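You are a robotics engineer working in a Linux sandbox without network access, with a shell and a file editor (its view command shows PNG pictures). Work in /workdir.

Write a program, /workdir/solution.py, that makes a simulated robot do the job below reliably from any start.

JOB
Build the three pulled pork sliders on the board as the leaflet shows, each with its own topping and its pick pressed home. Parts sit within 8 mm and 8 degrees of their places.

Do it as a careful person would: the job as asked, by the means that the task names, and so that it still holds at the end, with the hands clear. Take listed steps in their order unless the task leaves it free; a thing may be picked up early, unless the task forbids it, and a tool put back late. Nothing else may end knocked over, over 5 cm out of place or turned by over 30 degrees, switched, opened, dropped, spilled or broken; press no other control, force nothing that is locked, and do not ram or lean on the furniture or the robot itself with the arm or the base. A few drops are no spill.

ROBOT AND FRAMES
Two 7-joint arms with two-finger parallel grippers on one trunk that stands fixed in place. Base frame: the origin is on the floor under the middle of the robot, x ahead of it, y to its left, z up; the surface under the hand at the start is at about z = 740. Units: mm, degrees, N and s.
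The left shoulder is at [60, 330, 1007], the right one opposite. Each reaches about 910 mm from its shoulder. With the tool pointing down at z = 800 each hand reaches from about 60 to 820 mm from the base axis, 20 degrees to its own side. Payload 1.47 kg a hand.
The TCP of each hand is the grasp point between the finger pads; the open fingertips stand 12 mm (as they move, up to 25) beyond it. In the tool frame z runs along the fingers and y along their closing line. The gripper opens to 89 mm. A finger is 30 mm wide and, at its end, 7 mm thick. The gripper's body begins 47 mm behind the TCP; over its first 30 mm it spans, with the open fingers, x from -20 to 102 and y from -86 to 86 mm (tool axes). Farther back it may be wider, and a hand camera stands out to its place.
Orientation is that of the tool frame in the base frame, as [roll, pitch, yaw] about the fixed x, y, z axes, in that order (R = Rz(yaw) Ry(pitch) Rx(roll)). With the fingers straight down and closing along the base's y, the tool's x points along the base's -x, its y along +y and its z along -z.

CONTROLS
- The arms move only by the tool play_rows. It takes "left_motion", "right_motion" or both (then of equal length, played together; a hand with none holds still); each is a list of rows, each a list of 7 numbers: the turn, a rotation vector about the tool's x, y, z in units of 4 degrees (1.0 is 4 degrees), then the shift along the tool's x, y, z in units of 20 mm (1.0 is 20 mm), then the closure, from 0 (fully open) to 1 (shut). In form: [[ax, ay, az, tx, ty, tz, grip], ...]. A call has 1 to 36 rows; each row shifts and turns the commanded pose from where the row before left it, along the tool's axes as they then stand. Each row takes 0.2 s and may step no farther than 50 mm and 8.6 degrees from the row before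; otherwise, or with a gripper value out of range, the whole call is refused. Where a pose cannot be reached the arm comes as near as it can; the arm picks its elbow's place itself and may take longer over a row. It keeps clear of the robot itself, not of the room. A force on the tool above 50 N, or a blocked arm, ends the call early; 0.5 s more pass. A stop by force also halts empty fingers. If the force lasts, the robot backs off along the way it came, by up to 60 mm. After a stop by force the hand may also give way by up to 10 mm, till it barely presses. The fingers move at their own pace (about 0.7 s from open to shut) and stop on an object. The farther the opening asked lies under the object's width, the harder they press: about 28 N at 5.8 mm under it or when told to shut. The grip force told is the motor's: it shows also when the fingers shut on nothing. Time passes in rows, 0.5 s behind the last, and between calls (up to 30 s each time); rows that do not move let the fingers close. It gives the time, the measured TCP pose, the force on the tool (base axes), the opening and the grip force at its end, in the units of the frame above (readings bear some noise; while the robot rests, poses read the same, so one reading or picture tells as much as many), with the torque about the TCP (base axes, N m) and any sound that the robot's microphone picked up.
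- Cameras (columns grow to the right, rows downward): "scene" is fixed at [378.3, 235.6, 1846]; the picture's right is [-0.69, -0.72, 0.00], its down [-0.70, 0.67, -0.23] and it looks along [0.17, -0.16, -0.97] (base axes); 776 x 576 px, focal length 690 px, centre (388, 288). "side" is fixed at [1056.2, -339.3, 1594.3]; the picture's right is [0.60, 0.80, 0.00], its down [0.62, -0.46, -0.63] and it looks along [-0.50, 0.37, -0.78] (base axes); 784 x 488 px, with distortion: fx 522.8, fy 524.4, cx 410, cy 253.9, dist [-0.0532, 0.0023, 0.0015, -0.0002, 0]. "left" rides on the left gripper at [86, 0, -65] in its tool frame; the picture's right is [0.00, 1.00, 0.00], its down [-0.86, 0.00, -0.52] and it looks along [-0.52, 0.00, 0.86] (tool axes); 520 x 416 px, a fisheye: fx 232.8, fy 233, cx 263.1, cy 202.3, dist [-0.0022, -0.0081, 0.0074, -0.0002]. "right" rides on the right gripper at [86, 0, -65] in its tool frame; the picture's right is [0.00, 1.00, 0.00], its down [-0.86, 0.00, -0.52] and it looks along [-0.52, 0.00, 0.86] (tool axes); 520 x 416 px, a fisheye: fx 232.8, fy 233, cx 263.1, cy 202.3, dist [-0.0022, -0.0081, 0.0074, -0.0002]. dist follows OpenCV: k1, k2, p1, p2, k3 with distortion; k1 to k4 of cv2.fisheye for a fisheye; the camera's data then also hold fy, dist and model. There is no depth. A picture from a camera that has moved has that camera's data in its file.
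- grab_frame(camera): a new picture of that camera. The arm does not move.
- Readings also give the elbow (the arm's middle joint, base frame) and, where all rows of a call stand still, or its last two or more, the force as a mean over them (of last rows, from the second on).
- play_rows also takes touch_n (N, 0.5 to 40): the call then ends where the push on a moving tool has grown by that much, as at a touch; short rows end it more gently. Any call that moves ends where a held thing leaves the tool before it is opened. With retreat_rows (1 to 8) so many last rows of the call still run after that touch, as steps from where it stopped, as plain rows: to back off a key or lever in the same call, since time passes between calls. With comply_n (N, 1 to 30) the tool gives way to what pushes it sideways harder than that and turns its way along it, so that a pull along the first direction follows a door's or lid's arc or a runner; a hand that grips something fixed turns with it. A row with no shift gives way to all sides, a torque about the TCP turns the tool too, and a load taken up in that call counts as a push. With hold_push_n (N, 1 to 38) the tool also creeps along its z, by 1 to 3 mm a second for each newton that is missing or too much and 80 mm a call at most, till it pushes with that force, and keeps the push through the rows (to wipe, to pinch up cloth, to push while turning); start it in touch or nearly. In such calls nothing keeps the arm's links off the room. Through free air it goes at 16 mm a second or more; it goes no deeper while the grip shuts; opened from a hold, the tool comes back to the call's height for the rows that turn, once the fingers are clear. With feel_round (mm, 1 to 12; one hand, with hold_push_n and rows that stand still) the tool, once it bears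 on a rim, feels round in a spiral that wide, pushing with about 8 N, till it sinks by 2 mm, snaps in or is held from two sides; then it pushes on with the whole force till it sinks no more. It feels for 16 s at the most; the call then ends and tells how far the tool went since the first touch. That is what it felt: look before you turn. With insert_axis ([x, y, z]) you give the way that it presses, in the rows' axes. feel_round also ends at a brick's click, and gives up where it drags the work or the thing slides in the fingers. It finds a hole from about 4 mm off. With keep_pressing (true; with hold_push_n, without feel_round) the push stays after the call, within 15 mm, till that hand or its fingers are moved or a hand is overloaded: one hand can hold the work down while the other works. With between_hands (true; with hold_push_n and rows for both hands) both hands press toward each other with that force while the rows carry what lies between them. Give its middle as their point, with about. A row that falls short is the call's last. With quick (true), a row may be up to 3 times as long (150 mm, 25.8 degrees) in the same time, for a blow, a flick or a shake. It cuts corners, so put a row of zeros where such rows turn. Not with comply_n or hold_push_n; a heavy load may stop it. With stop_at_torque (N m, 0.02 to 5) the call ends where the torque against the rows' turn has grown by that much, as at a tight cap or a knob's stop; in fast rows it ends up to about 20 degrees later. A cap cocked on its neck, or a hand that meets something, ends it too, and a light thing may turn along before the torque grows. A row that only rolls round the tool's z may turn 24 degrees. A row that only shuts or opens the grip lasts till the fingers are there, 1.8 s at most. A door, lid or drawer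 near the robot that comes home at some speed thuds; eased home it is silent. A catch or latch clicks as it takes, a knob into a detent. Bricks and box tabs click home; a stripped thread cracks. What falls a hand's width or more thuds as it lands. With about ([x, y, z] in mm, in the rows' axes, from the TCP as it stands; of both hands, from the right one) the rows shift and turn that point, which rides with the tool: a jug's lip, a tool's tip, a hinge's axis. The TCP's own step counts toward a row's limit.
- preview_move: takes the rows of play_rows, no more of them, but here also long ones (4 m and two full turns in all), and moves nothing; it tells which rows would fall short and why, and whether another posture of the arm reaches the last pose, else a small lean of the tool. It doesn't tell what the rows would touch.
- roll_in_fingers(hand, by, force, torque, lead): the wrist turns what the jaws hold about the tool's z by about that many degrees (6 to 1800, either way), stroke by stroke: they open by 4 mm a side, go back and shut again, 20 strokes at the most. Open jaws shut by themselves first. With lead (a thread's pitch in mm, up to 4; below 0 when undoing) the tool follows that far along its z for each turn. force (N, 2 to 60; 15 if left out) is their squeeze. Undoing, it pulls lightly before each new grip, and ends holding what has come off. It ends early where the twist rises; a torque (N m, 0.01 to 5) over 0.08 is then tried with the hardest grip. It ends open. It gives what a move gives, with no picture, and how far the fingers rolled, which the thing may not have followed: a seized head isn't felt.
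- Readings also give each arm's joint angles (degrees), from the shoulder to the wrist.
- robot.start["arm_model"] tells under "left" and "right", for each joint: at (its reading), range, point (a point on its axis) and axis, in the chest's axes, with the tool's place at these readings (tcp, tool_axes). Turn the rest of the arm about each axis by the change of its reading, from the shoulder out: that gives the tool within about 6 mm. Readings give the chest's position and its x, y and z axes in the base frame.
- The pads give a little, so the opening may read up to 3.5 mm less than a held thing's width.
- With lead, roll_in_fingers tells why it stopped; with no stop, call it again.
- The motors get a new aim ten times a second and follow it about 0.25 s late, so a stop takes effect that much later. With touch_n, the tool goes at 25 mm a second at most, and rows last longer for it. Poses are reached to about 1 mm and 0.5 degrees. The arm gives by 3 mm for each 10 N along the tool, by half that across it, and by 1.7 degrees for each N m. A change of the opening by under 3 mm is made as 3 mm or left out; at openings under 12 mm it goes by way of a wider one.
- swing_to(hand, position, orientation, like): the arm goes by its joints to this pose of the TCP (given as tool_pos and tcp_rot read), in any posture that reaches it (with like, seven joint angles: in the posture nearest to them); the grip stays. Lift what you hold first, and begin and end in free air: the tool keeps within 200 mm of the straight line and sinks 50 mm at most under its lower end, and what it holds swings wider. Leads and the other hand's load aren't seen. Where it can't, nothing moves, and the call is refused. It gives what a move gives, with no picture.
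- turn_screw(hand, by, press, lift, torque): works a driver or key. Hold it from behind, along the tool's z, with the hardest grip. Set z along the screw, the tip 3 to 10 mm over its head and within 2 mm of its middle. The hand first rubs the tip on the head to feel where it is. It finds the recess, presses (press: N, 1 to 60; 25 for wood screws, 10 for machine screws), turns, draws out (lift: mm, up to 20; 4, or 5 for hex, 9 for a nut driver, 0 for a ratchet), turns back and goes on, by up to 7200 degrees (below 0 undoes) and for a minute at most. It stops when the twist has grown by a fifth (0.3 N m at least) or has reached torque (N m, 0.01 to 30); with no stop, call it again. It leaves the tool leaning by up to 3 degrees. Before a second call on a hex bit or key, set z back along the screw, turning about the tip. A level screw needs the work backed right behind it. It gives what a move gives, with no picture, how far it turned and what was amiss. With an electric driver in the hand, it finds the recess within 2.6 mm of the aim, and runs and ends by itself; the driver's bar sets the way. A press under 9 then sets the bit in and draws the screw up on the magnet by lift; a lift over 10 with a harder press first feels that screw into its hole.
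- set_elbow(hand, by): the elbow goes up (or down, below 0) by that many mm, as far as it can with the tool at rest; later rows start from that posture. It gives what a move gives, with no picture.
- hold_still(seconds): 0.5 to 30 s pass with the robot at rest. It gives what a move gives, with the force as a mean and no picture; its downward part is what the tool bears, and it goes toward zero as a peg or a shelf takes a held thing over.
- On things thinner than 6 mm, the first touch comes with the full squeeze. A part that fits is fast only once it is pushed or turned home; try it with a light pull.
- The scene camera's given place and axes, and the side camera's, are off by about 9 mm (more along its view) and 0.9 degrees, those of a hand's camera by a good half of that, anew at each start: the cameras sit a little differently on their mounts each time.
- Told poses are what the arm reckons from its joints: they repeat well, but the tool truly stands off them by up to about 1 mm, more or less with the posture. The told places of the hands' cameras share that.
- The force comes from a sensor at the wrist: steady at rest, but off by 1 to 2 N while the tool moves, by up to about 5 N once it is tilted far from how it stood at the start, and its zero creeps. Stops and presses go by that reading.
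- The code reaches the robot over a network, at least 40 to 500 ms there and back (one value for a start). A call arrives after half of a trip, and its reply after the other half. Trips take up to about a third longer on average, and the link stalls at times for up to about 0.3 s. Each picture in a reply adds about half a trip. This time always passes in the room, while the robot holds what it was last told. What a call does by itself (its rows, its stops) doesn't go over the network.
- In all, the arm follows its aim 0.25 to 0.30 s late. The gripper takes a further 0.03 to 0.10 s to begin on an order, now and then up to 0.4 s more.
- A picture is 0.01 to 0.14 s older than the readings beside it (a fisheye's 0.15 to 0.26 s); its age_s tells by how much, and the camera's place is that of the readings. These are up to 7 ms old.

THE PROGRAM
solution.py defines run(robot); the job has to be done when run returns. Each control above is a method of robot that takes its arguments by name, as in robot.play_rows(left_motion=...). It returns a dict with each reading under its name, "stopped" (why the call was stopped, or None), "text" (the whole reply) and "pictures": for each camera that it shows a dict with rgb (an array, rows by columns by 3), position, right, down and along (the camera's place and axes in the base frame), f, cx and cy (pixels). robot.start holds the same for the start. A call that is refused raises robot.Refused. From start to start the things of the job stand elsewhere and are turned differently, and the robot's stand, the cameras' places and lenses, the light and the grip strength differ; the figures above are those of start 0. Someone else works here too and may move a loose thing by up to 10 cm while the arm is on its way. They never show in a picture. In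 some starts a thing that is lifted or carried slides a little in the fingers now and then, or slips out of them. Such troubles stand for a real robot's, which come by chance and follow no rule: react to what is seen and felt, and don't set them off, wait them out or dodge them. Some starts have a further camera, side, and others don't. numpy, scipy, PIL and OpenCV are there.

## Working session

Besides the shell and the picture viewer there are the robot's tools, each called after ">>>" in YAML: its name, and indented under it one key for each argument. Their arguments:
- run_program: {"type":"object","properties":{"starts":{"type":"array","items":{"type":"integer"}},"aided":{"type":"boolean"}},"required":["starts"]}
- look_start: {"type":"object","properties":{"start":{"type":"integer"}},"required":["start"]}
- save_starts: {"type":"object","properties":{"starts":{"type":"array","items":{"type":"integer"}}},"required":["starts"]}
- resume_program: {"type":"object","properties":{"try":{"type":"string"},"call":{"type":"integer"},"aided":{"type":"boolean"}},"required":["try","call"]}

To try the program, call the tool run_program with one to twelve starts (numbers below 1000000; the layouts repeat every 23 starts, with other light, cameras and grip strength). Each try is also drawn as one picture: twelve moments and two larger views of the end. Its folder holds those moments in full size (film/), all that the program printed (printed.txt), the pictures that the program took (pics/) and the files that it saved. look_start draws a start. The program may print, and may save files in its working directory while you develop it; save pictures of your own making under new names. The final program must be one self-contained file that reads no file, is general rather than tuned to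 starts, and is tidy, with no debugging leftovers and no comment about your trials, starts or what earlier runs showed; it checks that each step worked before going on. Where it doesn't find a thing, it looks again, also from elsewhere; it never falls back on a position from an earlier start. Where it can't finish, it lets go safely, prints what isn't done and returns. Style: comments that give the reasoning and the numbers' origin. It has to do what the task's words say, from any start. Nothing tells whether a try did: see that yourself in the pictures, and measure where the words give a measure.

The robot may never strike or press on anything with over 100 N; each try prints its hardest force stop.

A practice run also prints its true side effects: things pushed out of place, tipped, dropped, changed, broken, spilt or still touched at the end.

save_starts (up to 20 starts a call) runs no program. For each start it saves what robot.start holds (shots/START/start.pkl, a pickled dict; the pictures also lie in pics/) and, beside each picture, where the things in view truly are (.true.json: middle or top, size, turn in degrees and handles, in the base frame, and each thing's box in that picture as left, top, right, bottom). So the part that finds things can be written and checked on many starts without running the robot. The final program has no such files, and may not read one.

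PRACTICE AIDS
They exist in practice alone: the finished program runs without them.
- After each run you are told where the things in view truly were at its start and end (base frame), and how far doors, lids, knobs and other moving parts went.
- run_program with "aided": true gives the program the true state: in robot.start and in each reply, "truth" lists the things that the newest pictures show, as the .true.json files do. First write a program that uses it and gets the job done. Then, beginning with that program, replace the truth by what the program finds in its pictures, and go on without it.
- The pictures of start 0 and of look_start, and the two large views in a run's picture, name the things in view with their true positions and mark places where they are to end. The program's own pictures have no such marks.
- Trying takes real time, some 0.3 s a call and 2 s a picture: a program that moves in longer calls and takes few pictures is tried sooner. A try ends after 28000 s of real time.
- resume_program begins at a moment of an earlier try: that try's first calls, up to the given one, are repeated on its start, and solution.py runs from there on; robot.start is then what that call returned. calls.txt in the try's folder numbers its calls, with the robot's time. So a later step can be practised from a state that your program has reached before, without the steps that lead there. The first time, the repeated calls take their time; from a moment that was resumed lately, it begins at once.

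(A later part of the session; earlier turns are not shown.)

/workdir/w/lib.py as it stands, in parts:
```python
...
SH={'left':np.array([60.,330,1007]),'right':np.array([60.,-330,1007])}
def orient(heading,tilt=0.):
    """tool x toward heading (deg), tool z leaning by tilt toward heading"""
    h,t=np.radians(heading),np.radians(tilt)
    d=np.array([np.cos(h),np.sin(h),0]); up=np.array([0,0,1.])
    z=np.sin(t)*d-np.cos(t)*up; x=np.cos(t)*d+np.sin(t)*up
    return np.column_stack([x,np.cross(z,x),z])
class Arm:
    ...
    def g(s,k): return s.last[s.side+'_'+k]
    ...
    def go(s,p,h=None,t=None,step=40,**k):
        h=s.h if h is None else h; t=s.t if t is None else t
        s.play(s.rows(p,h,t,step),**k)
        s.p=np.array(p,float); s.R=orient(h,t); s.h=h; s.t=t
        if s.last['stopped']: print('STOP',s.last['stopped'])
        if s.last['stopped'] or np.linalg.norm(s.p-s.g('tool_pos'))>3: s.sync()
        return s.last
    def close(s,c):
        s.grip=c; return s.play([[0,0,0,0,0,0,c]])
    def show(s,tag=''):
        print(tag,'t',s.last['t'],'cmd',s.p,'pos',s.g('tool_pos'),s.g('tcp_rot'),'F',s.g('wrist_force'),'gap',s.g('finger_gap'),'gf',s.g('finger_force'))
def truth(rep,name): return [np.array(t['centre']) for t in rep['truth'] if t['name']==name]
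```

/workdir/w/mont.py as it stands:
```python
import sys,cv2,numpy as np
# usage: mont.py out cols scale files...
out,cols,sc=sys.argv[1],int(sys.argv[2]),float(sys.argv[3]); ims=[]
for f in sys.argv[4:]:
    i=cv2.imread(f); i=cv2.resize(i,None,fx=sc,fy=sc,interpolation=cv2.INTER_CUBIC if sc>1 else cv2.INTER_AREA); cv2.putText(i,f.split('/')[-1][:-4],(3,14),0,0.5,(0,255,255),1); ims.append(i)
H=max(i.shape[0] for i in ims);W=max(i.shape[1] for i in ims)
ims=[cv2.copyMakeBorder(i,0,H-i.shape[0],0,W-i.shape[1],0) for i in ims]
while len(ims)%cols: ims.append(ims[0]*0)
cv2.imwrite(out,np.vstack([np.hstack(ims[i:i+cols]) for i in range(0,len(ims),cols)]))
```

View /workdir/w/a.png

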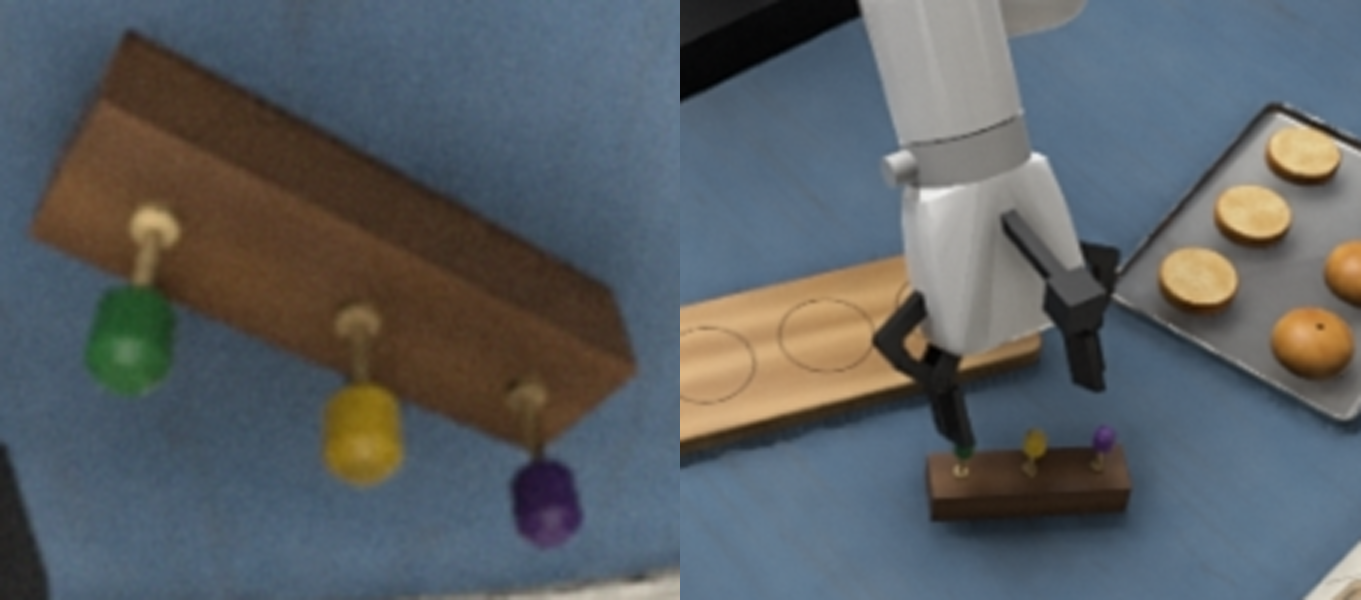

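View /workdir/runs/004_start0/film.png

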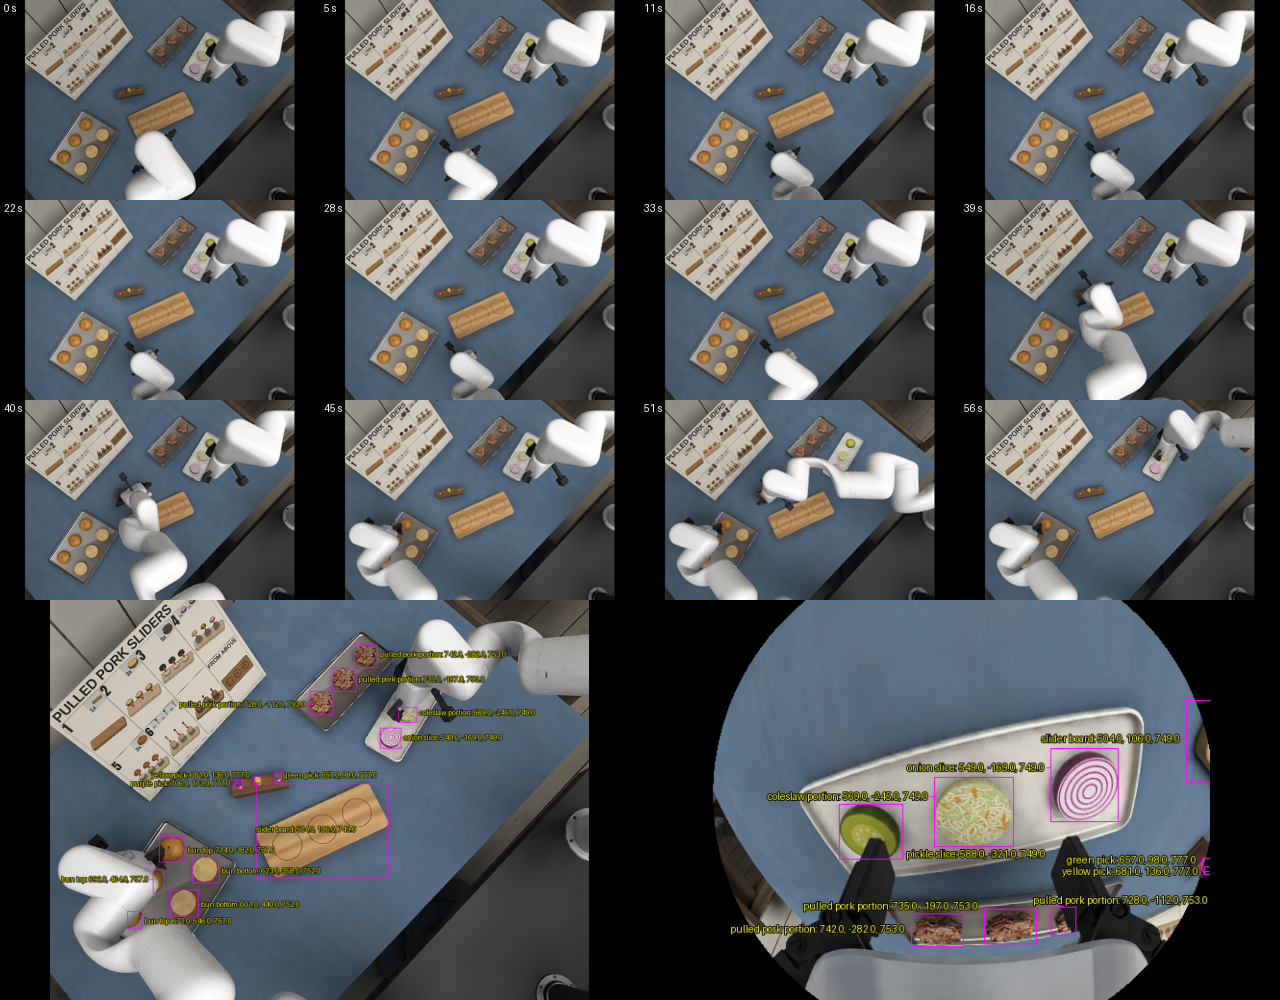

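```bash
cd /workdir; cat > w/e2.py <<'E'
def tip(gap): return np.interp(gap,[0,18,48.8,58,71,88.8],[25,25.5,23.3,21.9,18.7,12.7])
def run(robot):
    L=Arm(robot,'left'); Rr=Arm(robot,'right')
    L.go([400,300,900],0); Rr.go([450,-300,900],0)
    for A,name,k,dia,lo in ((L,'bun bottom',0,58,-7),(L,'bun top',0,58,-7),(Rr,'pulled pork portion',2,54,-7),(Rr,'coleslaw portion',0,50,-5),(Rr,'pickle slice',0,48,-5),(Rr,'onion slice',0,50,-5)):
        c=truth(robot.start,name)[k]
        A.grip=1-(dia+14)/89
        A.go([c[0],c[1],830],0); A.go([c[0],c[1],744+2+tip(dia)],step=10)
        print(name,A.g('wrist_force'))
        for d in np.arange(1,lo-0.1,-1):
            A.close(1-(dia+d)/89); a=(A.g('finger_gap'),A.g('finger_force'))
            A.last=robot.hold_still(seconds=0.5)
            print('  ask',dia+d,a,A.g('finger_gap'),A.g('finger_force'),A.g('wrist_force'))
            A.close(1-(dia+6)/89)
        A.close(1-(dia+14)/89)
        A.go([c[0],c[1],830]); robot.grab_frame(camera=A.side)
E
cat w/lib.py w/e2.py > solution.py
```

```text
(no output)
```

>>> run_program:
  starts: [0]
  aided: true

```text
start 0: the program ran to its end; ended at 213 s after 176 calls; force stops 0; side effects: none; picture: runs/005_start0/film.png
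truly, at the start (base frame, mm): slider board middle [504.0, 106.0, 749.0], turned -109.0 degrees; bun bottom middle [579.0, 522.0, 752.0], turned -75.0 degrees; pulled pork portion middle [728.0, -112.0, 753.0], turned -86.0 degrees; coleslaw portion middle [569.0, -245.0, 749.0], turned -76.0 degrees; bun top middle [670.0, 546.0, 757.0], turned -75.0 degrees; bun bottom middle [601.0, 440.0, 752.0], turned -75.0 degrees; pulled pork portion middle [735.0, -197.0, 753.0], turned -86.0 degrees; pickle slice middle [588.0, -321.0, 749.0], turned -76.0 degrees; bun top middle [692.0, 464.0, 757.0], turned -75.0 degrees; bun bottom middle [623.0, 358.0, 752.0], turned -75.0 degrees; pulled pork portion middle [742.0, -282.0, 753.0], turned -86.0 degrees; onion slice middle [549.0, -169.0, 749.0], turned -76.0 degrees; bun top middle [714.0, 382.0, 757.0], turned -75.0 degrees; yellow pick middle [681.0, 136.0, 777.0], turned -123.0 degrees; green pick middle [657.0, 98.0, 777.0], turned -123.0 degrees; purple pick middle [706.0, 173.0, 777.0], turned -123.0 degrees
truly, at the end (base frame, mm): slider board middle [504.0, 106.0, 749.0], turned -109.0 degrees; bun bottom middle [580.0, 521.0, 752.0], turned -76.0 degrees; pulled pork portion middle [728.0, -112.0, 753.0], turned -86.0 degrees; coleslaw portion middle [569.0, -246.0, 749.0], turned -76.0 degrees; bun top middle [671.0, 545.0, 757.0], turned -77.0 degrees; bun bottom middle [601.0, 440.0, 752.0], turned -75.0 degrees; pulled pork portion middle [735.0, -197.0, 753.0], turned -86.0 degrees; pickle slice middle [588.0, -322.0, 749.0], turned -76.0 degrees; bun top middle [692.0, 464.0, 757.0], turned -75.0 degrees; bun bottom middle [623.0, 358.0, 752.0], turned -75.0 degrees; pulled pork portion middle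 [742.0, -283.0, 753.0], turned -85.0 degrees; onion slice middle [550.0, -170.0, 749.0], turned -76.0 degrees; bun top middle [714.0, 382.0, 757.0], turned -75.0 degrees; yellow pick middle [681.0, 136.0, 777.0], turned -123.0 degrees; green pick middle [657.0, 98.0, 777.0], turned -123.0 degrees; purple pick middle [706.0, 173.0, 777.0], turned -123.0 degrees
op [0.2, 0.1, -0.1]
  ask 59.0 (59.2, 0.1) 59.2 0.1 [0.2, 0.2, -0.3]
  ask 58.0 (58.0, 0.1) 58.0 0.0 [0.1, 0.3, -0.3]
  ask 57.0 (57.6, 0.3) 57.6 0.8 [0.1, 0.4, -0.2]
   >> stopped in row 1 (left hand): the held thing left the tool; the commanded pose is now the measured one
  ask 56.0 (56.0, 0.0) 56.4 0.7 [0.0, 0.3, -0.5]
  ask 55.0 (54.8, 0.8) 54.8 0.9 [0.1, 0.2, 0.3]
  ask 54.0 (54.4, 1.5) 54.4 1.3 [-0.1, 0.2, 0.4]
  ask 53.0 (51.6, 2.9) 51.6 2.5 [0.3, 0.3, 2.0]
  ask 52.0 (52.4, 2.2) 52.4 1.6 [0.6, 0.3, 1.7]
  ask 51.0 (49.6, 3.3) 49.6 3.4 [-0.2, 0.3, 0.9]
pulled pork portion [0.0, -0.1, -0.1]
  ask 55.0 (54.8, 0.0) 54.8 0.1 [0.1, -0.1, 0.0]
  ask 54.0 (54.0, 0.1) 54.0 0.0 [0.1, -0.2, -0.2]
  ask 53.0 (53.6, 0.4) 53.6 0.7 [0.0, -0.2, 0.2]
  ask 52.0 (52.4, 4.4) 52.4 4.4 [0.1, -0.1, 0.5]
  ask 51.0 (52.4, 5.3) 52.4 5.2 [0.0, 0.0, 0.4]
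  ask 50.0 (52.0, 5.6) 52.0 6.9 [0.1, 0.0, 2.2]
  ask 49.0 (51.6, 10.1) 51.6 9.9 [0.1, -0.1, 0.2]
  ask 48.0 (51.2, 13.5) 51.2 12.5 [0.1, -0.1, 0.7]
  ask 47.0 (51.2, 14.3) 51.2 14.3 [0.3, -0.2, -0.1]
coleslaw portion [0.0, 0.0, -0.4]
  ask 51.0 (51.2, 0.0) 51.2 0.1 [0.2, -0.1, 0.0]
  ask 50.0 (50.0, 0.0) 50.0 0.0 [0.4, 0.0, 0.1]
  ask 49.0 (49.2, 0.3) 49.2 0.1 [0.4, 0.0, 0.1]
   >> stopped in row 1 (right hand): the held thing left the tool; the commanded pose is now the measured one
  ask 48.0 (48.0, 0.6) 48.4 1.1 [0.4, 0.0, -0.1]
   >> stopped in row 1 (right hand): the held thing left the tool; the commanded pose is now the measured one
  ask 47.0 (48.8, 0.1) 47.2 2.9 [0.2, 0.1, 0.2]
  ask 46.0 (46.8, 2.7) 46.8 2.4 [-0.1, 0.0, 0.4]
  ask 45.0 (46.4, 3.8) 46.4 4.0 [0.1, 0.1, 0.4]
pickle slice [0.0, -0.1, 0.2]
  ask 49.0 (49.2, 0.1) 49.2 0.0 [0.0, -0.1, 0.0]
  ask 48.0 (48.4, 0.1) 48.4 0.1 [0.1, -0.1, 0.2]
  ask 47.0 (47.2, 0.0) 47.2 0.0 [0.1, -0.2, 0.0]
  ask 46.0 (44.4, 1.3) 44.4 1.1 [0.1, -0.2, 1.0]
  ask 45.0 (44.4, 1.9) 44.0 1.3 [0.1, -0.3, 0.7]
  ask 44.0 (43.2, 1.1) 43.2 1.3 [0.2, -0.3, 0.7]
  ask 43.0 (42.0, 2.4) 42.4 2.3 [0.4, -0.1, 0.9]
onion slice [0.1, 0.0, 0.1]
  ask 51.0 (51.2, 0.1) 51.2 0.0 [0.1, -0.1, 0.1]
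  ask 50.0 (50.0, 0.0) 50.0 0.1 [-0.2, -0.1, 0.0]
  ask 49.0 (49.2, 0.1) 49.2 0.3 [-0.1, -0.2, 0.0]
   >> stopped in row 1 (right hand): the held thing left the tool; the commanded pose is now the measured one
  ask 48.0 (48.4, 1.6) 48.4 2.1 [0.0, -0.2, 0.0]
  ask 47.0 (48.0, 4.6) 48.0 4.8 [0.0, -0.1, 0.5]
  ask 46.0 (47.6, 5.3) 47.6 5.1 [0.2, -0.2, 0.6]
  ask 45.0 (47.2, 8.3) 47.2 7.9 [0.1, -0.3, 2.7]
```

```bash
cd /workdir; head -24 runs/005_start0/printed.txt | cut -c1-100; python3 w/mont.py w/a.png 3 0.9 $(ls runs/005_start0/pics/*{left,right}.png | grep -v 000_)
```

```text
bun bottom [-0.4, 0.2, -0.1]
  ask 59.0 (58.8, 0.0) 58.8 0.1 [-0.2, 0.2, 0.1]
  ask 58.0 (58.0, 0.2) 58.0 0.1 [-0.3, 0.2, 0.1]
  ask 57.0 (57.2, 0.4) 57.2 0.3 [-0.3, 0.1, 0.1]
  ask 56.0 (54.8, 1.6) 54.4 1.1 [-0.2, 0.1, 1.3]
  ask 55.0 (54.4, 0.6) 54.4 1.1 [-0.2, 0.5, 1.2]
  ask 54.0 (53.2, 2.0) 53.2 1.5 [-0.4, 0.4, 1.7]
  ask 53.0 (53.2, 2.7) 52.8 1.8 [-0.4, 0.0, 1.2]
  ask 52.0 (52.8, 2.8) 52.4 2.6 [-0.3, 0.2, 2.4]
  ask 51.0 (50.0, 4.1) 50.0 3.4 [-0.5, 0.1, 2.7]
bun top [0.2, 0.1, -0.1]
  ask 59.0 (59.2, 0.1) 59.2 0.1 [0.2, 0.2, -0.3]
  ask 58.0 (58.0, 0.1) 58.0 0.0 [0.1, 0.3, -0.3]
  ask 57.0 (57.6, 0.3) 57.6 0.8 [0.1, 0.4, -0.2]
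   >> stopped in row 1 (left hand): the held thing left the tool; the commanded pose is now the meas
  ask 56.0 (56.0, 0.0) 56.4 0.7 [0.0, 0.3, -0.5]
  ask 55.0 (54.8, 0.8) 54.8 0.9 [0.1, 0.2, 0.3]
  ask 54.0 (54.4, 1.5) 54.4 1.3 [-0.1, 0.2, 0.4]
  ask 53.0 (51.6, 2.9) 51.6 2.5 [0.3, 0.3, 2.0]
  ask 52.0 (52.4, 2.2) 52.4 1.6 [0.6, 0.3, 1.7]
  ask 51.0 (49.6, 3.3) 49.6 3.4 [-0.2, 0.3, 0.9]
pulled pork portion [0.0, -0.1, -0.1]
  ask 55.0 (54.8, 0.0) 54.8 0.1 [0.1, -0.1, 0.0]
  ask 54.0 (54.0, 0.1) 54.0 0.0 [0.1, -0.2, -0.2]
```

View /workdir/w/a.png

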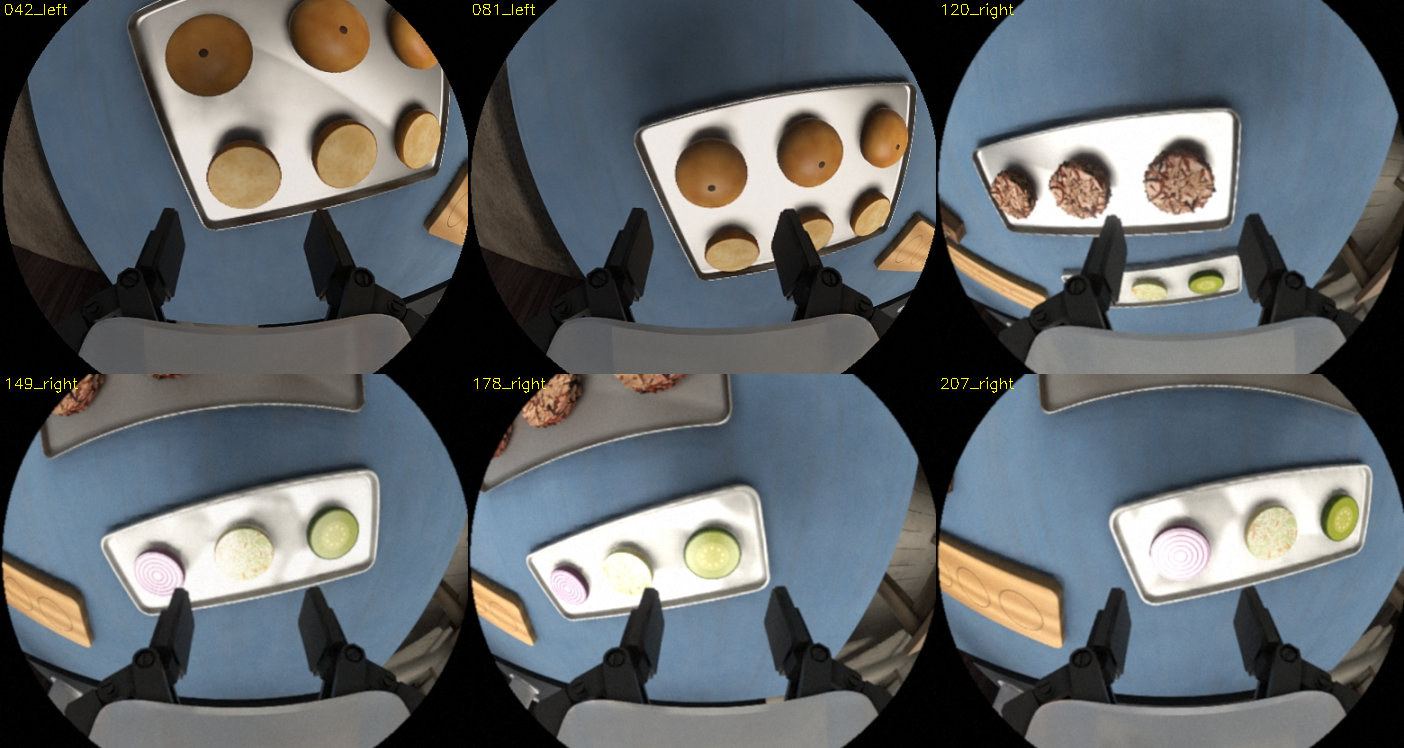

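```bash
cd /workdir; cat > w/tl.py <<'E'
import json,glob,pickle,numpy as np,cv2
np.set_printoptions(precision=1,suppress=True,linewidth=200)
def load(png):
    c=json.load(open(png[:-4]+'.json')); c={k:(np.array(v) if isinstance(v,list) else v) for k,v in c.items()}
    c['rgb']=cv2.imread(png)[...,::-1].copy(); return c
def things(s):
    th={}
    for f in glob.glob(f'/workdir/shots/{s}/pics/*.true.json'):
        for t in json.load(open(f))['things']: th[(t['name'],tuple(t['centre']))]=t
    return list(th.values())
E
python3 - <<'E'
import sys; sys.path.insert(0,'w')
from tl import *
T=cv2.resize(cv2.imread('w/leaf4.png'),(600,380),interpolation=cv2.INTER_AREA)
sift=cv2.SIFT_create()
def feats(im): return sift.detectAndCompute(cv2.cvtColor(im,cv2.COLOR_BGR2GRAY),None)
tpl=[]
for sy in (1,0.7,0.5):
    t=cv2.resize(T,(600,int(380*sy)),interpolation=cv2.INTER_AREA); k,d=feats(t); tpl.append((np.float32([[p.pt[0],p.pt[1]/sy] for p in k]),d))
for s in range(23):
    c=load(f'shots/{s}/pics/000_scene.png')
    im=cv2.resize(c['rgb'][...,::-1],None,fx=2,fy=2,interpolation=cv2.INTER_CUBIC)
    k,d=feats(im); A=[];B=[]
    for p,dt in tpl:
        for m,n in cv2.BFMatcher().knnMatch(dt,d,k=2):
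            if m.distance<0.8*n.distance: A.append(p[m.queryIdx]);B.append(k[m.trainIdx].pt)
    H,inl=cv2.findHomography(np.float32(A),np.float32(B),cv2.RANSAC,3)
    q=cv2.perspectiveTransform(np.float32([[[0,380],[600,380],[0,0],[600,0]]]),H)[0]/2
    rays=[c['along']+c['right']*(u-c['cx'])/c['f']+c['down']*(v-c['cy'])/c['f'] for u,v in q]
    P=[c['position']+r*(742-c['position'][2])/r[2] for r in rays[:2]]
    e=(P[1]-P[0])/np.linalg.norm(P[1]-P[0])
    Tp=[c['position']+r*((p-c['position'])@e)/(r@e) for r,p in zip(rays[2:],P)]
    th=things(s)
    n=np.array([-e[1],e[0],0]); 
    dist=lambda name:min((P[0]-np.array(t['centre']))@n for t in th if name in t['name'].split())
    print(s,P[0][:2].round(),P[1][:2].round(),Tp[0].round(),Tp[1].round(),'pick gap %d pork gap %d bun gap %d'%(dist('pick'),dist('pork'),dist('top')))
E
```

```text
0 [843. 348.] [897. -71.] [ 984.  366. 1014.] [1045.  -51. 1004.] pick gap 158 pork gap 172 bun gap 123
1 [840. 125.] [ 880. -289.] [993. 140. 990.] [1029. -275.  997.] pick gap 133 pork gap 140 bun gap 130
2 [820. 230.] [ 844. -192.] [ 961.  239. 1027.] [ 995. -183. 1000.] pick gap 54 pork gap 127 bun gap 122
3 [817. 204.] [ 891. -210.] [975. 232. 988.] [1038. -184. 1001.] pick gap 65 pork gap 157 bun gap 102
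4 [859. 197.] [ 906. -223.] [1009.  214. 1006.] [1055. -207. 1006.] pick gap 72 pork gap 159 bun gap 186
5 [817. 216.] [ 886. -203.] [ 953.  238. 1041.] [1036. -179. 1002.] pick gap 69 pork gap 154 bun gap 105
6 [840. 176.] [ 899. -244.] [ 927.  188. 1107.] [1040. -224. 1011.] pick gap 94 pork gap 228 bun gap 144
7 [799. 238.] [ 841. -181.] [ 952.  253. 1000.] [ 990. -166. 1004.] pick gap 63 pork gap 146 bun gap 83
8 [906. 247.] [ 832. -169.] [1042.  222. 1013.] [ 975. -194. 1006.] pick gap 110 pork gap 117 bun gap 238
9 [899. 266.] [ 890. -148.] [1025.  263. 1025.] [1041. -152.  993.] pick gap 82 pork gap 130 bun gap 222
10 [829. 292.] [ 811. -118.] [977. 285. 994.] [ 956. -125.  998.] pick gap 30 pork gap 82 bun gap 228
11 [795. 224.] [ 858. -191.] [945. 247. 991.] [1005. -169. 1005.] pick gap 72 pork gap 152 bun gap 46
12 [855. 383.] [859. -38.] [ 993.  384. 1018.] [1014.  -36.  996.] pick gap 83 pork gap 172 bun gap 156
13 [871. 153.] [ 880. -272.] [1018.  156. 1009.] [1022. -269. 1017.] pick gap 64 pork gap 118 bun gap 261
14 [870. 116.] [ 820. -305.] [1044.   95.  966.] [ 969. -322. 1002.] pick gap 98 pork gap 95 bun gap 151
15 [824.  92.] [ 861. -329.] [985. 106. 986.] [1013. -316.  999.] pick gap 87 pork gap 140 bun gap 124
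16 [859. 209.] [ 853. -207.] [1016.  207.  990.] [1000. -209. 1000.] pick gap 69 pork gap 131 bun gap 89
17 [892. 272.] [ 881. -150.] [1084.  267.  944.] [1030. -153. 1004.] pick gap 133 pork gap 115 bun gap 137
18 [833. 134.] [ 825. -283.] [ 958.  132. 1033.] [ 977. -286.  999.] pick gap 68 pork gap 78 bun gap 77
19 [827. 154.] [ 801. -260.] [983. 145. 986.] [ 947. -269. 1003.] pick gap 46 pork gap 65 bun gap 68
20 [817. 310.] [ 815. -109.] [ 962.  309. 1012.] [ 966. -110.  996.] pick gap 79 pork gap 48 bun gap 114
21 [834. 360.] [848. -65.] [ 964.  365. 1031.] [1000.  -60. 1004.] pick gap 65 pork gap 122 bun gap 179
22 [848.  78.] [ 872. -346.] [ 991.   86. 1014.] [1035. -336.  985.] pick gap 149 pork gap 119 bun gap 181
```

```bash
cd /workdir; cat >> w/tl.py <<'E'
def project(c,P):
    d=np.asarray(P,float)-c['position']; x,y,z=d@c['right'],d@c['down'],d@c['along']
    if c.get('model')=='fisheye':
        r=np.hypot(x,y)+1e-9; th=np.arctan2(r,z); k=c['dist']; t2=th*th
        s=th*(1+t2*(k[0]+t2*(k[1]+t2*(k[2]+t2*k[3]))))/r
    else: s=1/z
    return np.stack([c['cx']+c['f']*x*s,c['cy']+c.get('fy',c['f'])*y*s],-1)
def rect(c,centre,z,half=(160,160),res=1.,yaw=0):
    a=np.arange(-half[0],half[0],res); b=np.arange(-half[1],half[1],res)
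    A,B=np.meshgrid(a,-b); t=np.radians(yaw)
    P=np.stack([centre[0]+A*np.cos(t)-B*np.sin(t),centre[1]+A*np.sin(t)+B*np.cos(t),A*0+z],-1)
    return cv2.remap(c['rgb'],project(c,P).astype(np.float32),None,cv2.INTER_CUBIC)
E
python3 - <<'E'
import sys; sys.path.insert(0,'w')
from tl import *
c=load('runs/004_start0/pics/044_right.png')
im=rect(c,(504,106),758,(160,80),0.25,-109)
g=cv2.cvtColor(im,cv2.COLOR_RGB2GRAY).astype(np.float32); v=cv2.GaussianBlur(g,(0,0),8)-cv2.GaussianBlur(g,(0,0),2)
for k in (-1,0,1):
    best=max((np.mean(cv2.remap(v,np.float32(640+4*(k*88+dx+r*np.cos(np.arange(90)/90*6.283)))[None],np.float32(320+4*(dy+r*np.sin(np.arange(90)/90*6.283)))[None],1)),k*88+dx,dy,r) for dx in np.arange(-10,10,.5) for dy in np.arange(-8,8,.5) for r in np.arange(28,36,.5))
    print(best)
from scipy.spatial.transform import Rotation as Rot
from scipy.optimize import least_squares
sys.path.insert(0,'w'); from lib import orient
st=pickle.load(open('shots/0/start.pkl','rb'))
def fk(m,q):
    R=np.eye(3); t=np.zeros(3); pts=[]
    for p,a,d in zip(m['point'],m['axis'],np.array(q)-m['at']):
        p=np.array(p); Rj=Rot.from_rotvec(np.array(a)/np.linalg.norm(a)*np.radians(d)).as_matrix()
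        pts.append(R@p+t+[0,0,1007]); t=t+R@(p-Rj@p); R=R@Rj
    return R@m['tcp']+t+[0,0,1007], R@np.array(m['tool_axes']).T, pts
m=st['arm_model']['right']
for tilt in (25,30,35):
  for d,z in ((400,770),(400,950),(500,800),(700,770),(790,810),(790,900),(810,815),(810,900),(830,815),(850,815)):
    p=np.array([60+d*np.cos(.5),-330+d*np.sin(.5),z]); R=orient(np.degrees(.5),tilt)
    f=lambda q:np.r_[fk(m,q)[0]-p,Rot.from_matrix(fk(m,q)[1]@R.T).as_rotvec()*300,q[2]*.05]
    r=least_squares(f,[30,0,0,100,0,70,0],bounds=np.array(m['range']).T)
    print(tilt,d,z,r.x.round(),'err %.1f'%np.abs(r.fun[:6]).max(),'wrist %.0f'%np.linalg.norm(fk(m,r.x)[2][4]-[60,-330,1007]))
E
```

```text
(np.float32(22.446194), np.float64(-91.0), np.float64(3.5), np.float64(33.0))
(np.float32(23.70934), np.float64(-4.0), np.float64(3.5), np.float64(33.0))
(np.float32(21.042881), np.float64(83.5), np.float64(3.0), np.float64(33.0))
25 400 770 [ 29.   9.  -0. 162.  -0. -16.   0.] err 0.0 wrist 231
25 400 950 [ 29. -28.  -0. 156.   0.  27.  -0.] err 0.0 wrist 264
25 500 800 [ 29.  14.   0. 143.   0.  -2.  -0.] err 0.0 wrist 327
25 700 770 [29. 46.  0. 94.  0. 15. -0.] err 0.0 wrist 529
25 790 810 [29. 61.  0. 59.  0. 35. -0.] err 0.0 wrist 617
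25 790 900 [29. 54.  0. 56.  0. 45. -0.] err 0.0 wrist 623
25 810 815 [29. 68.  0. 45.  0. 42. -0.] err 0.0 wrist 637
25 810 900 [29. 63. -0. 39.  0. 52. -0.] err 0.0 wrist 642
25 830 815 [29. 80. -0. 23.  0. 51. -0.] err 5.0 wrist 649
25 850 815 [29. 81. -0. 23.  0. 49. -0.] err 17.8 wrist 649
30 400 770 [ 29.  12.  -0. 164.  -0. -26.   0.] err 0.0 wrist 219
30 400 950 [ 29. -30.  -0. 160.   0.  20.  -0.] err 0.0 wrist 242
30 500 800 [ 29.  15.  -0. 146.  -0. -11.   0.] err 0.0 wrist 312
30 700 770 [29. 45. -0. 98.  0.  6. -0.] err 0.0 wrist 514
30 790 810 [29. 58.  0. 67.  0. 25. -0.] err 0.0 wrist 601
30 790 900 [29. 50.  0. 66.  0. 34. -0.] err 0.0 wrist 605
30 810 815 [29. 63.  0. 57.  0. 30. -0.] err 0.0 wrist 621
30 810 900 [29. 56.  0. 54.  0. 39. -0.] err 0.0 wrist 625
30 830 815 [29. 72.  0. 41.  0. 38. -0.] err 0.0 wrist 641
30 850 815 [29. 82. -0. 23.  0. 45. -0.] err 8.1 wrist 649
35 400 770 [ 29.  16.   0. 166.  -0. -37.   0.] err 0.0 wrist 211
35 400 950 [ 29. -31.  -0. 164.   0.  12.  -0.] err 0.0 wrist 221
35 500 800 [ 29.  17.   0. 149.  -0. -21.   0.] err 0.0 wrist 300
35 700 770 [ 29.  46.   0. 102.   0.  -2.  -0.] err 0.0 wrist 502
35 790 810 [29. 56.  0. 73.  0. 15. -0.] err 0.0 wrist 587
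35 790 900 [29. 48.  0. 73.  0. 24. -0.] err 0.0 wrist 588
35 810 815 [29. 60.  0. 64.  0. 20. -0.] err 0.0 wrist 607
35 810 900 [29. 53.  0. 64.  0. 28. -0.] err 0.0 wrist 608
35 830 815 [29. 67.  0. 53.  0. 25. -0.] err 0.0 wrist 627
35 850 815 [29. 78. -0. 32.  0. 35. -0.] err 0.0 wrist 647
```

```bash
cd /workdir; cat > w/e3.py <<'E'
def tip(gap): return np.interp(gap,[0,18,48.8,58,71,88.8],[25,25.5,23.3,21.9,18.7,12.7])
T=30.
def head(A,c): return np.degrees(np.arctan2(c[1]-SH[A.side][1],c[0]-60))
def tcp(c,zc,h,gap,s=3.):
    R=orient(h,T); d=np.array([np.cos(np.radians(h)),np.sin(np.radians(h)),0])
    return np.array([c[0],c[1],zc])-s*d-R@np.array([-15,0,tip(gap)])
P={'bun bottom':(58,16,51.5),'bun top':(58,27,51.5),'pulled pork portion':(54,18,51.7),'coleslaw portion':(50,10,45.5),'pickle slice':(48,10,42.5),'onion slice':(50,10,47.5)}
HOME={'left':([350,400,950],0),'right':([350,-400,950],0)}
def up(A,z): A.go([A.p[0],A.p[1],z])
def run(robot):
    L=Arm(robot,'left'); Rr=Arm(robot,'right')
    pic=lambda A: robot.grab_frame(camera=A.side)
    L.go([380,130,900],0,0); Rr.go([380,-130,950],90,58); pic(Rr)
    Rr.go(HOME['right'][0],0,T); L.go([380,350,850],0,T)
    for g in (89,50,14):
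        L.close(1-g/89); L.go([380,350,780]); L.go([380,350,755],step=1.5,touch_n=2); L.show('touch %d'%g); L.go([380,350,780])
    up(L,950)
    b=[t for t in robot.start['truth'] if t['name']=='slider board'][0]
    u=np.array([np.cos(np.radians(b['yaw'])),np.sin(np.radians(b['yaw']))]); rings=[np.array(b['centre'][:2])+k*88*u for k in (-1,0,1)]
    z=758
    for A,names in ((L,['bun bottom']*3),(Rr,['pulled pork portion']*3),(Rr,['coleslaw portion','pickle slice','onion slice']),(L,['bun top']*3)):
        for k,name in enumerate(names):
            cs=truth(robot.start,name); c=cs[k%len(cs)]; dia,ht,ask=P[name]; h=head(A,c)
            A.grip=1-(dia+14)/89
            p=tcp(c,745.5,h,ask)
            A.go([p[0],p[1],880],h,T); A.go(p+[0,0,60]); pic(A); A.go(p,step=10)
            A.close(1-ask/89); A.show(name+' grip')
            up(A,z+75); A.show('   lifted')
            h=head(A,rings[k]); q=tcp(rings[k],z+1.5,h,ask); d=np.array([np.cos(np.radians(h)),np.sin(np.radians(h)),0])
            A.go(q-65*d+[0,0,45],h); pic(A)
            A.go(q+[0,0,45]); A.go(q+[0,0,6],step=15); A.go(q,step=2,touch_n=4); A.show('   down')
            A.close(1-(dia+12)/89); up(A,q[2]+70); r=pic(A)
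            print('   want',rings[k],z+ht/2,[(t['centre'],t['tilt']) for t in r['truth'] if t['name']==name and np.linalg.norm(t['centre'][:2]-rings[k])<30])
            up(A,900)
        z+=ht
        A.go(HOME[A.side][0],0,T)
    A=L
    for k,name in enumerate(['yellow pick','green pick','purple pick']):
        c=truth(robot.start,name)[0]; h=head(A,c); A.grip=1-34/89
        p=tcp(c,786,h,14,4)
        A.go([p[0],p[1],930],h,T); A.go(p+[0,0,50]); pic(A); A.go(p,step=10); A.close(1-7/89); A.show(name); pic(A)
        for i in range(3): A.go(A.p+[0,0,3],step=1); A.show('   pull')
        A.go(A.p+[0,0,30],step=5); up(A,930); pic(A)
        r=robot.grab_frame(camera='scene'); tops=[t for t in r['truth'] if t['name']=='bun top' and np.linalg.norm(t['centre'][:2]-rings[k])<30]
        c=tops[0]['centre'] if tops else rings[k]
        h=head(A,c); q=tcp(c,z+39,h,14,4)
        A.go([q[0],q[1],930],h); pic(A); A.go(q+[0,0,5],step=10); pic(A)
        for i in range(17):
            A.go(A.p-[0,0,2],step=1); A.show('   push')
            if A.g('wrist_force')[2]>20: break
        print(A.last['text']); pic(A)
        A.close(1-34/89); up(A,950); r=pic(A); print([t for t in r['truth'] if t['name']==name])
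    A.go(HOME[A.side][0],0,T); robot.grab_frame(camera='side')
E
cat w/lib.py w/e3.py > solution.py
```

```text
(no output)
```

>>> run_program:
  starts: [0]
  aided: true

```text
start 0: the program ran to its end; ended at 394 s after 318 calls; force stops 0; side effects: none; picture: runs/006_start0/film.png
truly, at the start (base frame, mm): slider board middle [504.0, 106.0, 749.0], turned -109.0 degrees; bun bottom middle [579.0, 522.0, 752.0], turned -75.0 degrees; pulled pork portion middle [728.0, -112.0, 753.0], turned -86.0 degrees; coleslaw portion middle [569.0, -245.0, 749.0], turned -76.0 degrees; bun top middle [670.0, 546.0, 757.0], turned -75.0 degrees; bun bottom middle [601.0, 440.0, 752.0], turned -75.0 degrees; pulled pork portion middle [735.0, -197.0, 753.0], turned -86.0 degrees; pickle slice middle [588.0, -321.0, 749.0], turned -76.0 degrees; bun top middle [692.0, 464.0, 757.0], turned -75.0 degrees; bun bottom middle [623.0, 358.0, 752.0], turned -75.0 degrees; pulled pork portion middle [742.0, -282.0, 753.0], turned -86.0 degrees; onion slice middle [549.0, -169.0, 749.0], turned -76.0 degrees; bun top middle [714.0, 382.0, 757.0], turned -75.0 degrees; yellow pick middle [681.0, 136.0, 777.0], turned -123.0 degrees; green pick middle [657.0, 98.0, 777.0], turned -123.0 degrees; purple pick middle [706.0, 173.0, 777.0], turned -123.0 degrees
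truly, at the end (base frame, mm): slider board middle [504.0, 106.0, 749.0], turned -109.0 degrees; bun bottom middle [534.0, 188.0, 766.0], turned -112.0 degrees; pulled pork portion middle [534.0, 189.0, 783.0], turned -55.0 degrees; coleslaw portion middle [534.0, 188.0, 797.0], turned -37.0 degrees; bun top middle [536.0, 187.0, 815.0], turned -114.0 degrees; bun bottom middle [505.0, 106.0, 766.0], turned -113.0 degrees; pulled pork portion middle [506.0, 104.0, 783.0], turned -52.0 degrees; pickle slice middle [589.0, -323.0, 749.0], turned -76.0 degrees; bun top middle [503.0, 105.0, 805.0], turned -111.0 degrees; bun bottom middle [475.0, 22.0, 766.0], turned -115.0 degrees; pulled pork portion middle [476.0, 21.0, 783.0], turned -50.0 degrees; onion slice middle [477.0, 22.0, 797.0], turned -54.0 degrees; bun top middle [477.0, 18.0, 815.0], turned -117.0 degrees; yellow pick middle [536.0, 187.0, 838.0], turned -123.0 degrees; green pick middle [503.0, 105.0, 829.0], turned -129.0 degrees; purple pick middle [477.0, 18.0, 838.0], turned -147.0 degrees
.2 892.5] pos [473.7, 23.4, 891.1] [-179.6, -30.0, -36.5] F [0.1, -0.1, 0.0] gap 14.0 gf 27.5
   push t 376.1 cmd [472.   24.2 890.5] pos [473.5, 23.2, 888.4] [-179.6, -30.0, -36.5] F [0.2, -0.5, 0.0] gap 14.0 gf 27.8
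   push t 377.2 cmd [472.   24.2 888.5] pos [473.8, 23.4, 886.4] [-179.6, -30.0, -36.5] F [0.2, -0.6, -0.3] gap 14.0 gf 27.7
   push t 378.3 cmd [472.   24.2 886.5] pos [473.6, 23.4, 884.3] [-179.6, -30.0, -36.5] F [0.0, -0.6, 0.0] gap 14.0 gf 27.9
   push t 379.3 cmd [473.7  23.3 882. ] pos [473.7, 23.3, 882.0] [-179.6, -30.0, -36.5] F [0.0, -0.4, -0.2] gap 14.0 gf 27.7
   push t 380.4 cmd [473.7  23.3 880. ] pos [473.6, 23.5, 879.8] [179.8, -30.0, -36.1] F [-0.2, -0.5, -0.4] gap 14.0 gf 27.9
   push t 381.5 cmd [473.7  23.3 878. ] pos [473.6, 23.1, 878.0] [179.8, -30.0, -36.2] F [-0.1, -0.3, -0.7] gap 14.0 gf 27.6
   push t 382.5 cmd [473.7  23.3 876. ] pos [473.7, 23.2, 876.3] [179.8, -30.0, -36.2] F [-0.2, -0.3, 1.0] gap 14.0 gf 28.2
   push t 383.6 cmd [473.7  23.3 874. ] pos [473.9, 22.6, 875.7] [179.8, -30.0, -36.2] F [-0.1, 0.2, 4.1] gap 14.0 gf 27.9
   push t 384.7 cmd [474.   21.7 875.5] pos [474.0, 21.7, 875.5] [179.8, -30.2, -36.2] F [-0.5, 0.1, 8.0] gap 14.0 gf 27.7
   push t 385.7 cmd [474.   21.7 873.5] pos [474.6, 21.8, 874.4] [179.8, -30.2, -36.2] F [-1.3, -0.2, 10.0] gap 14.0 gf 27.7
   push t 386.8 cmd [474.8  20.8 874.3] pos [474.8, 20.8, 874.3] [179.9, -30.5, -36.3] F [-0.2, 0.2, 14.7] gap 14.0 gf 28.2
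   push t 387.9 cmd [474.8  20.8 872.3] pos [475.4, 20.6, 873.8] [179.8, -30.7, -36.3] F [-0.1, -0.6, 15.4] gap 14.0 gf 28.0
t: 387.9
left_tool_pos: [475.4, 20.6, 873.8]
left_tcp_rot: [179.8, -30.7, -36.3]
left_wrist_force: [-0.1, -0.6, 15.4]
left_moment: [0.01, -0.05, 0.04]
left_finger_gap: 14.0
left_finger_force: 28.0
left_joint angles: [141.4, -19.3, -110.3, 136.2, -65.7, 13.4, 50.5]
left_elbow: [180.1, 362.9, 1278.1]
right_tool_pos: [348.6, -400.6, 949.3]
right_tcp_rot: [-179.8, -29.9, 0.0]
right_wrist_force: [-0.2, 0.1, -0.4]
right_moment: [0.01, -0.05, -0.03]
right_finger_gap: 62.0
right_finger_force: 0.2
right_joint angles: [-150.4, 85.0, 131.3, 169.9, -60.3, 64.1, 24.6]
right_elbow: [-172.0, -507.1, 1066.9]
left joints allow a turn about the tool's z of: [230.0, -150.0]
chest position: [-0.0, -0.1, 1007.0]
chest axes: [[1.0, 0.0, 0.0003], [0.0, 1.0, 0.0], [-0.0003, 0.0, 1.0]]
[{'name': 'purple pick', 'centre': [477.0, 18.0, 838.0], 'size': [14.0, 14.0, 60.0], 'yaw': -147.0, 'tilt': 0, 'foot_top_z': [808.0, 868.0]}]
```

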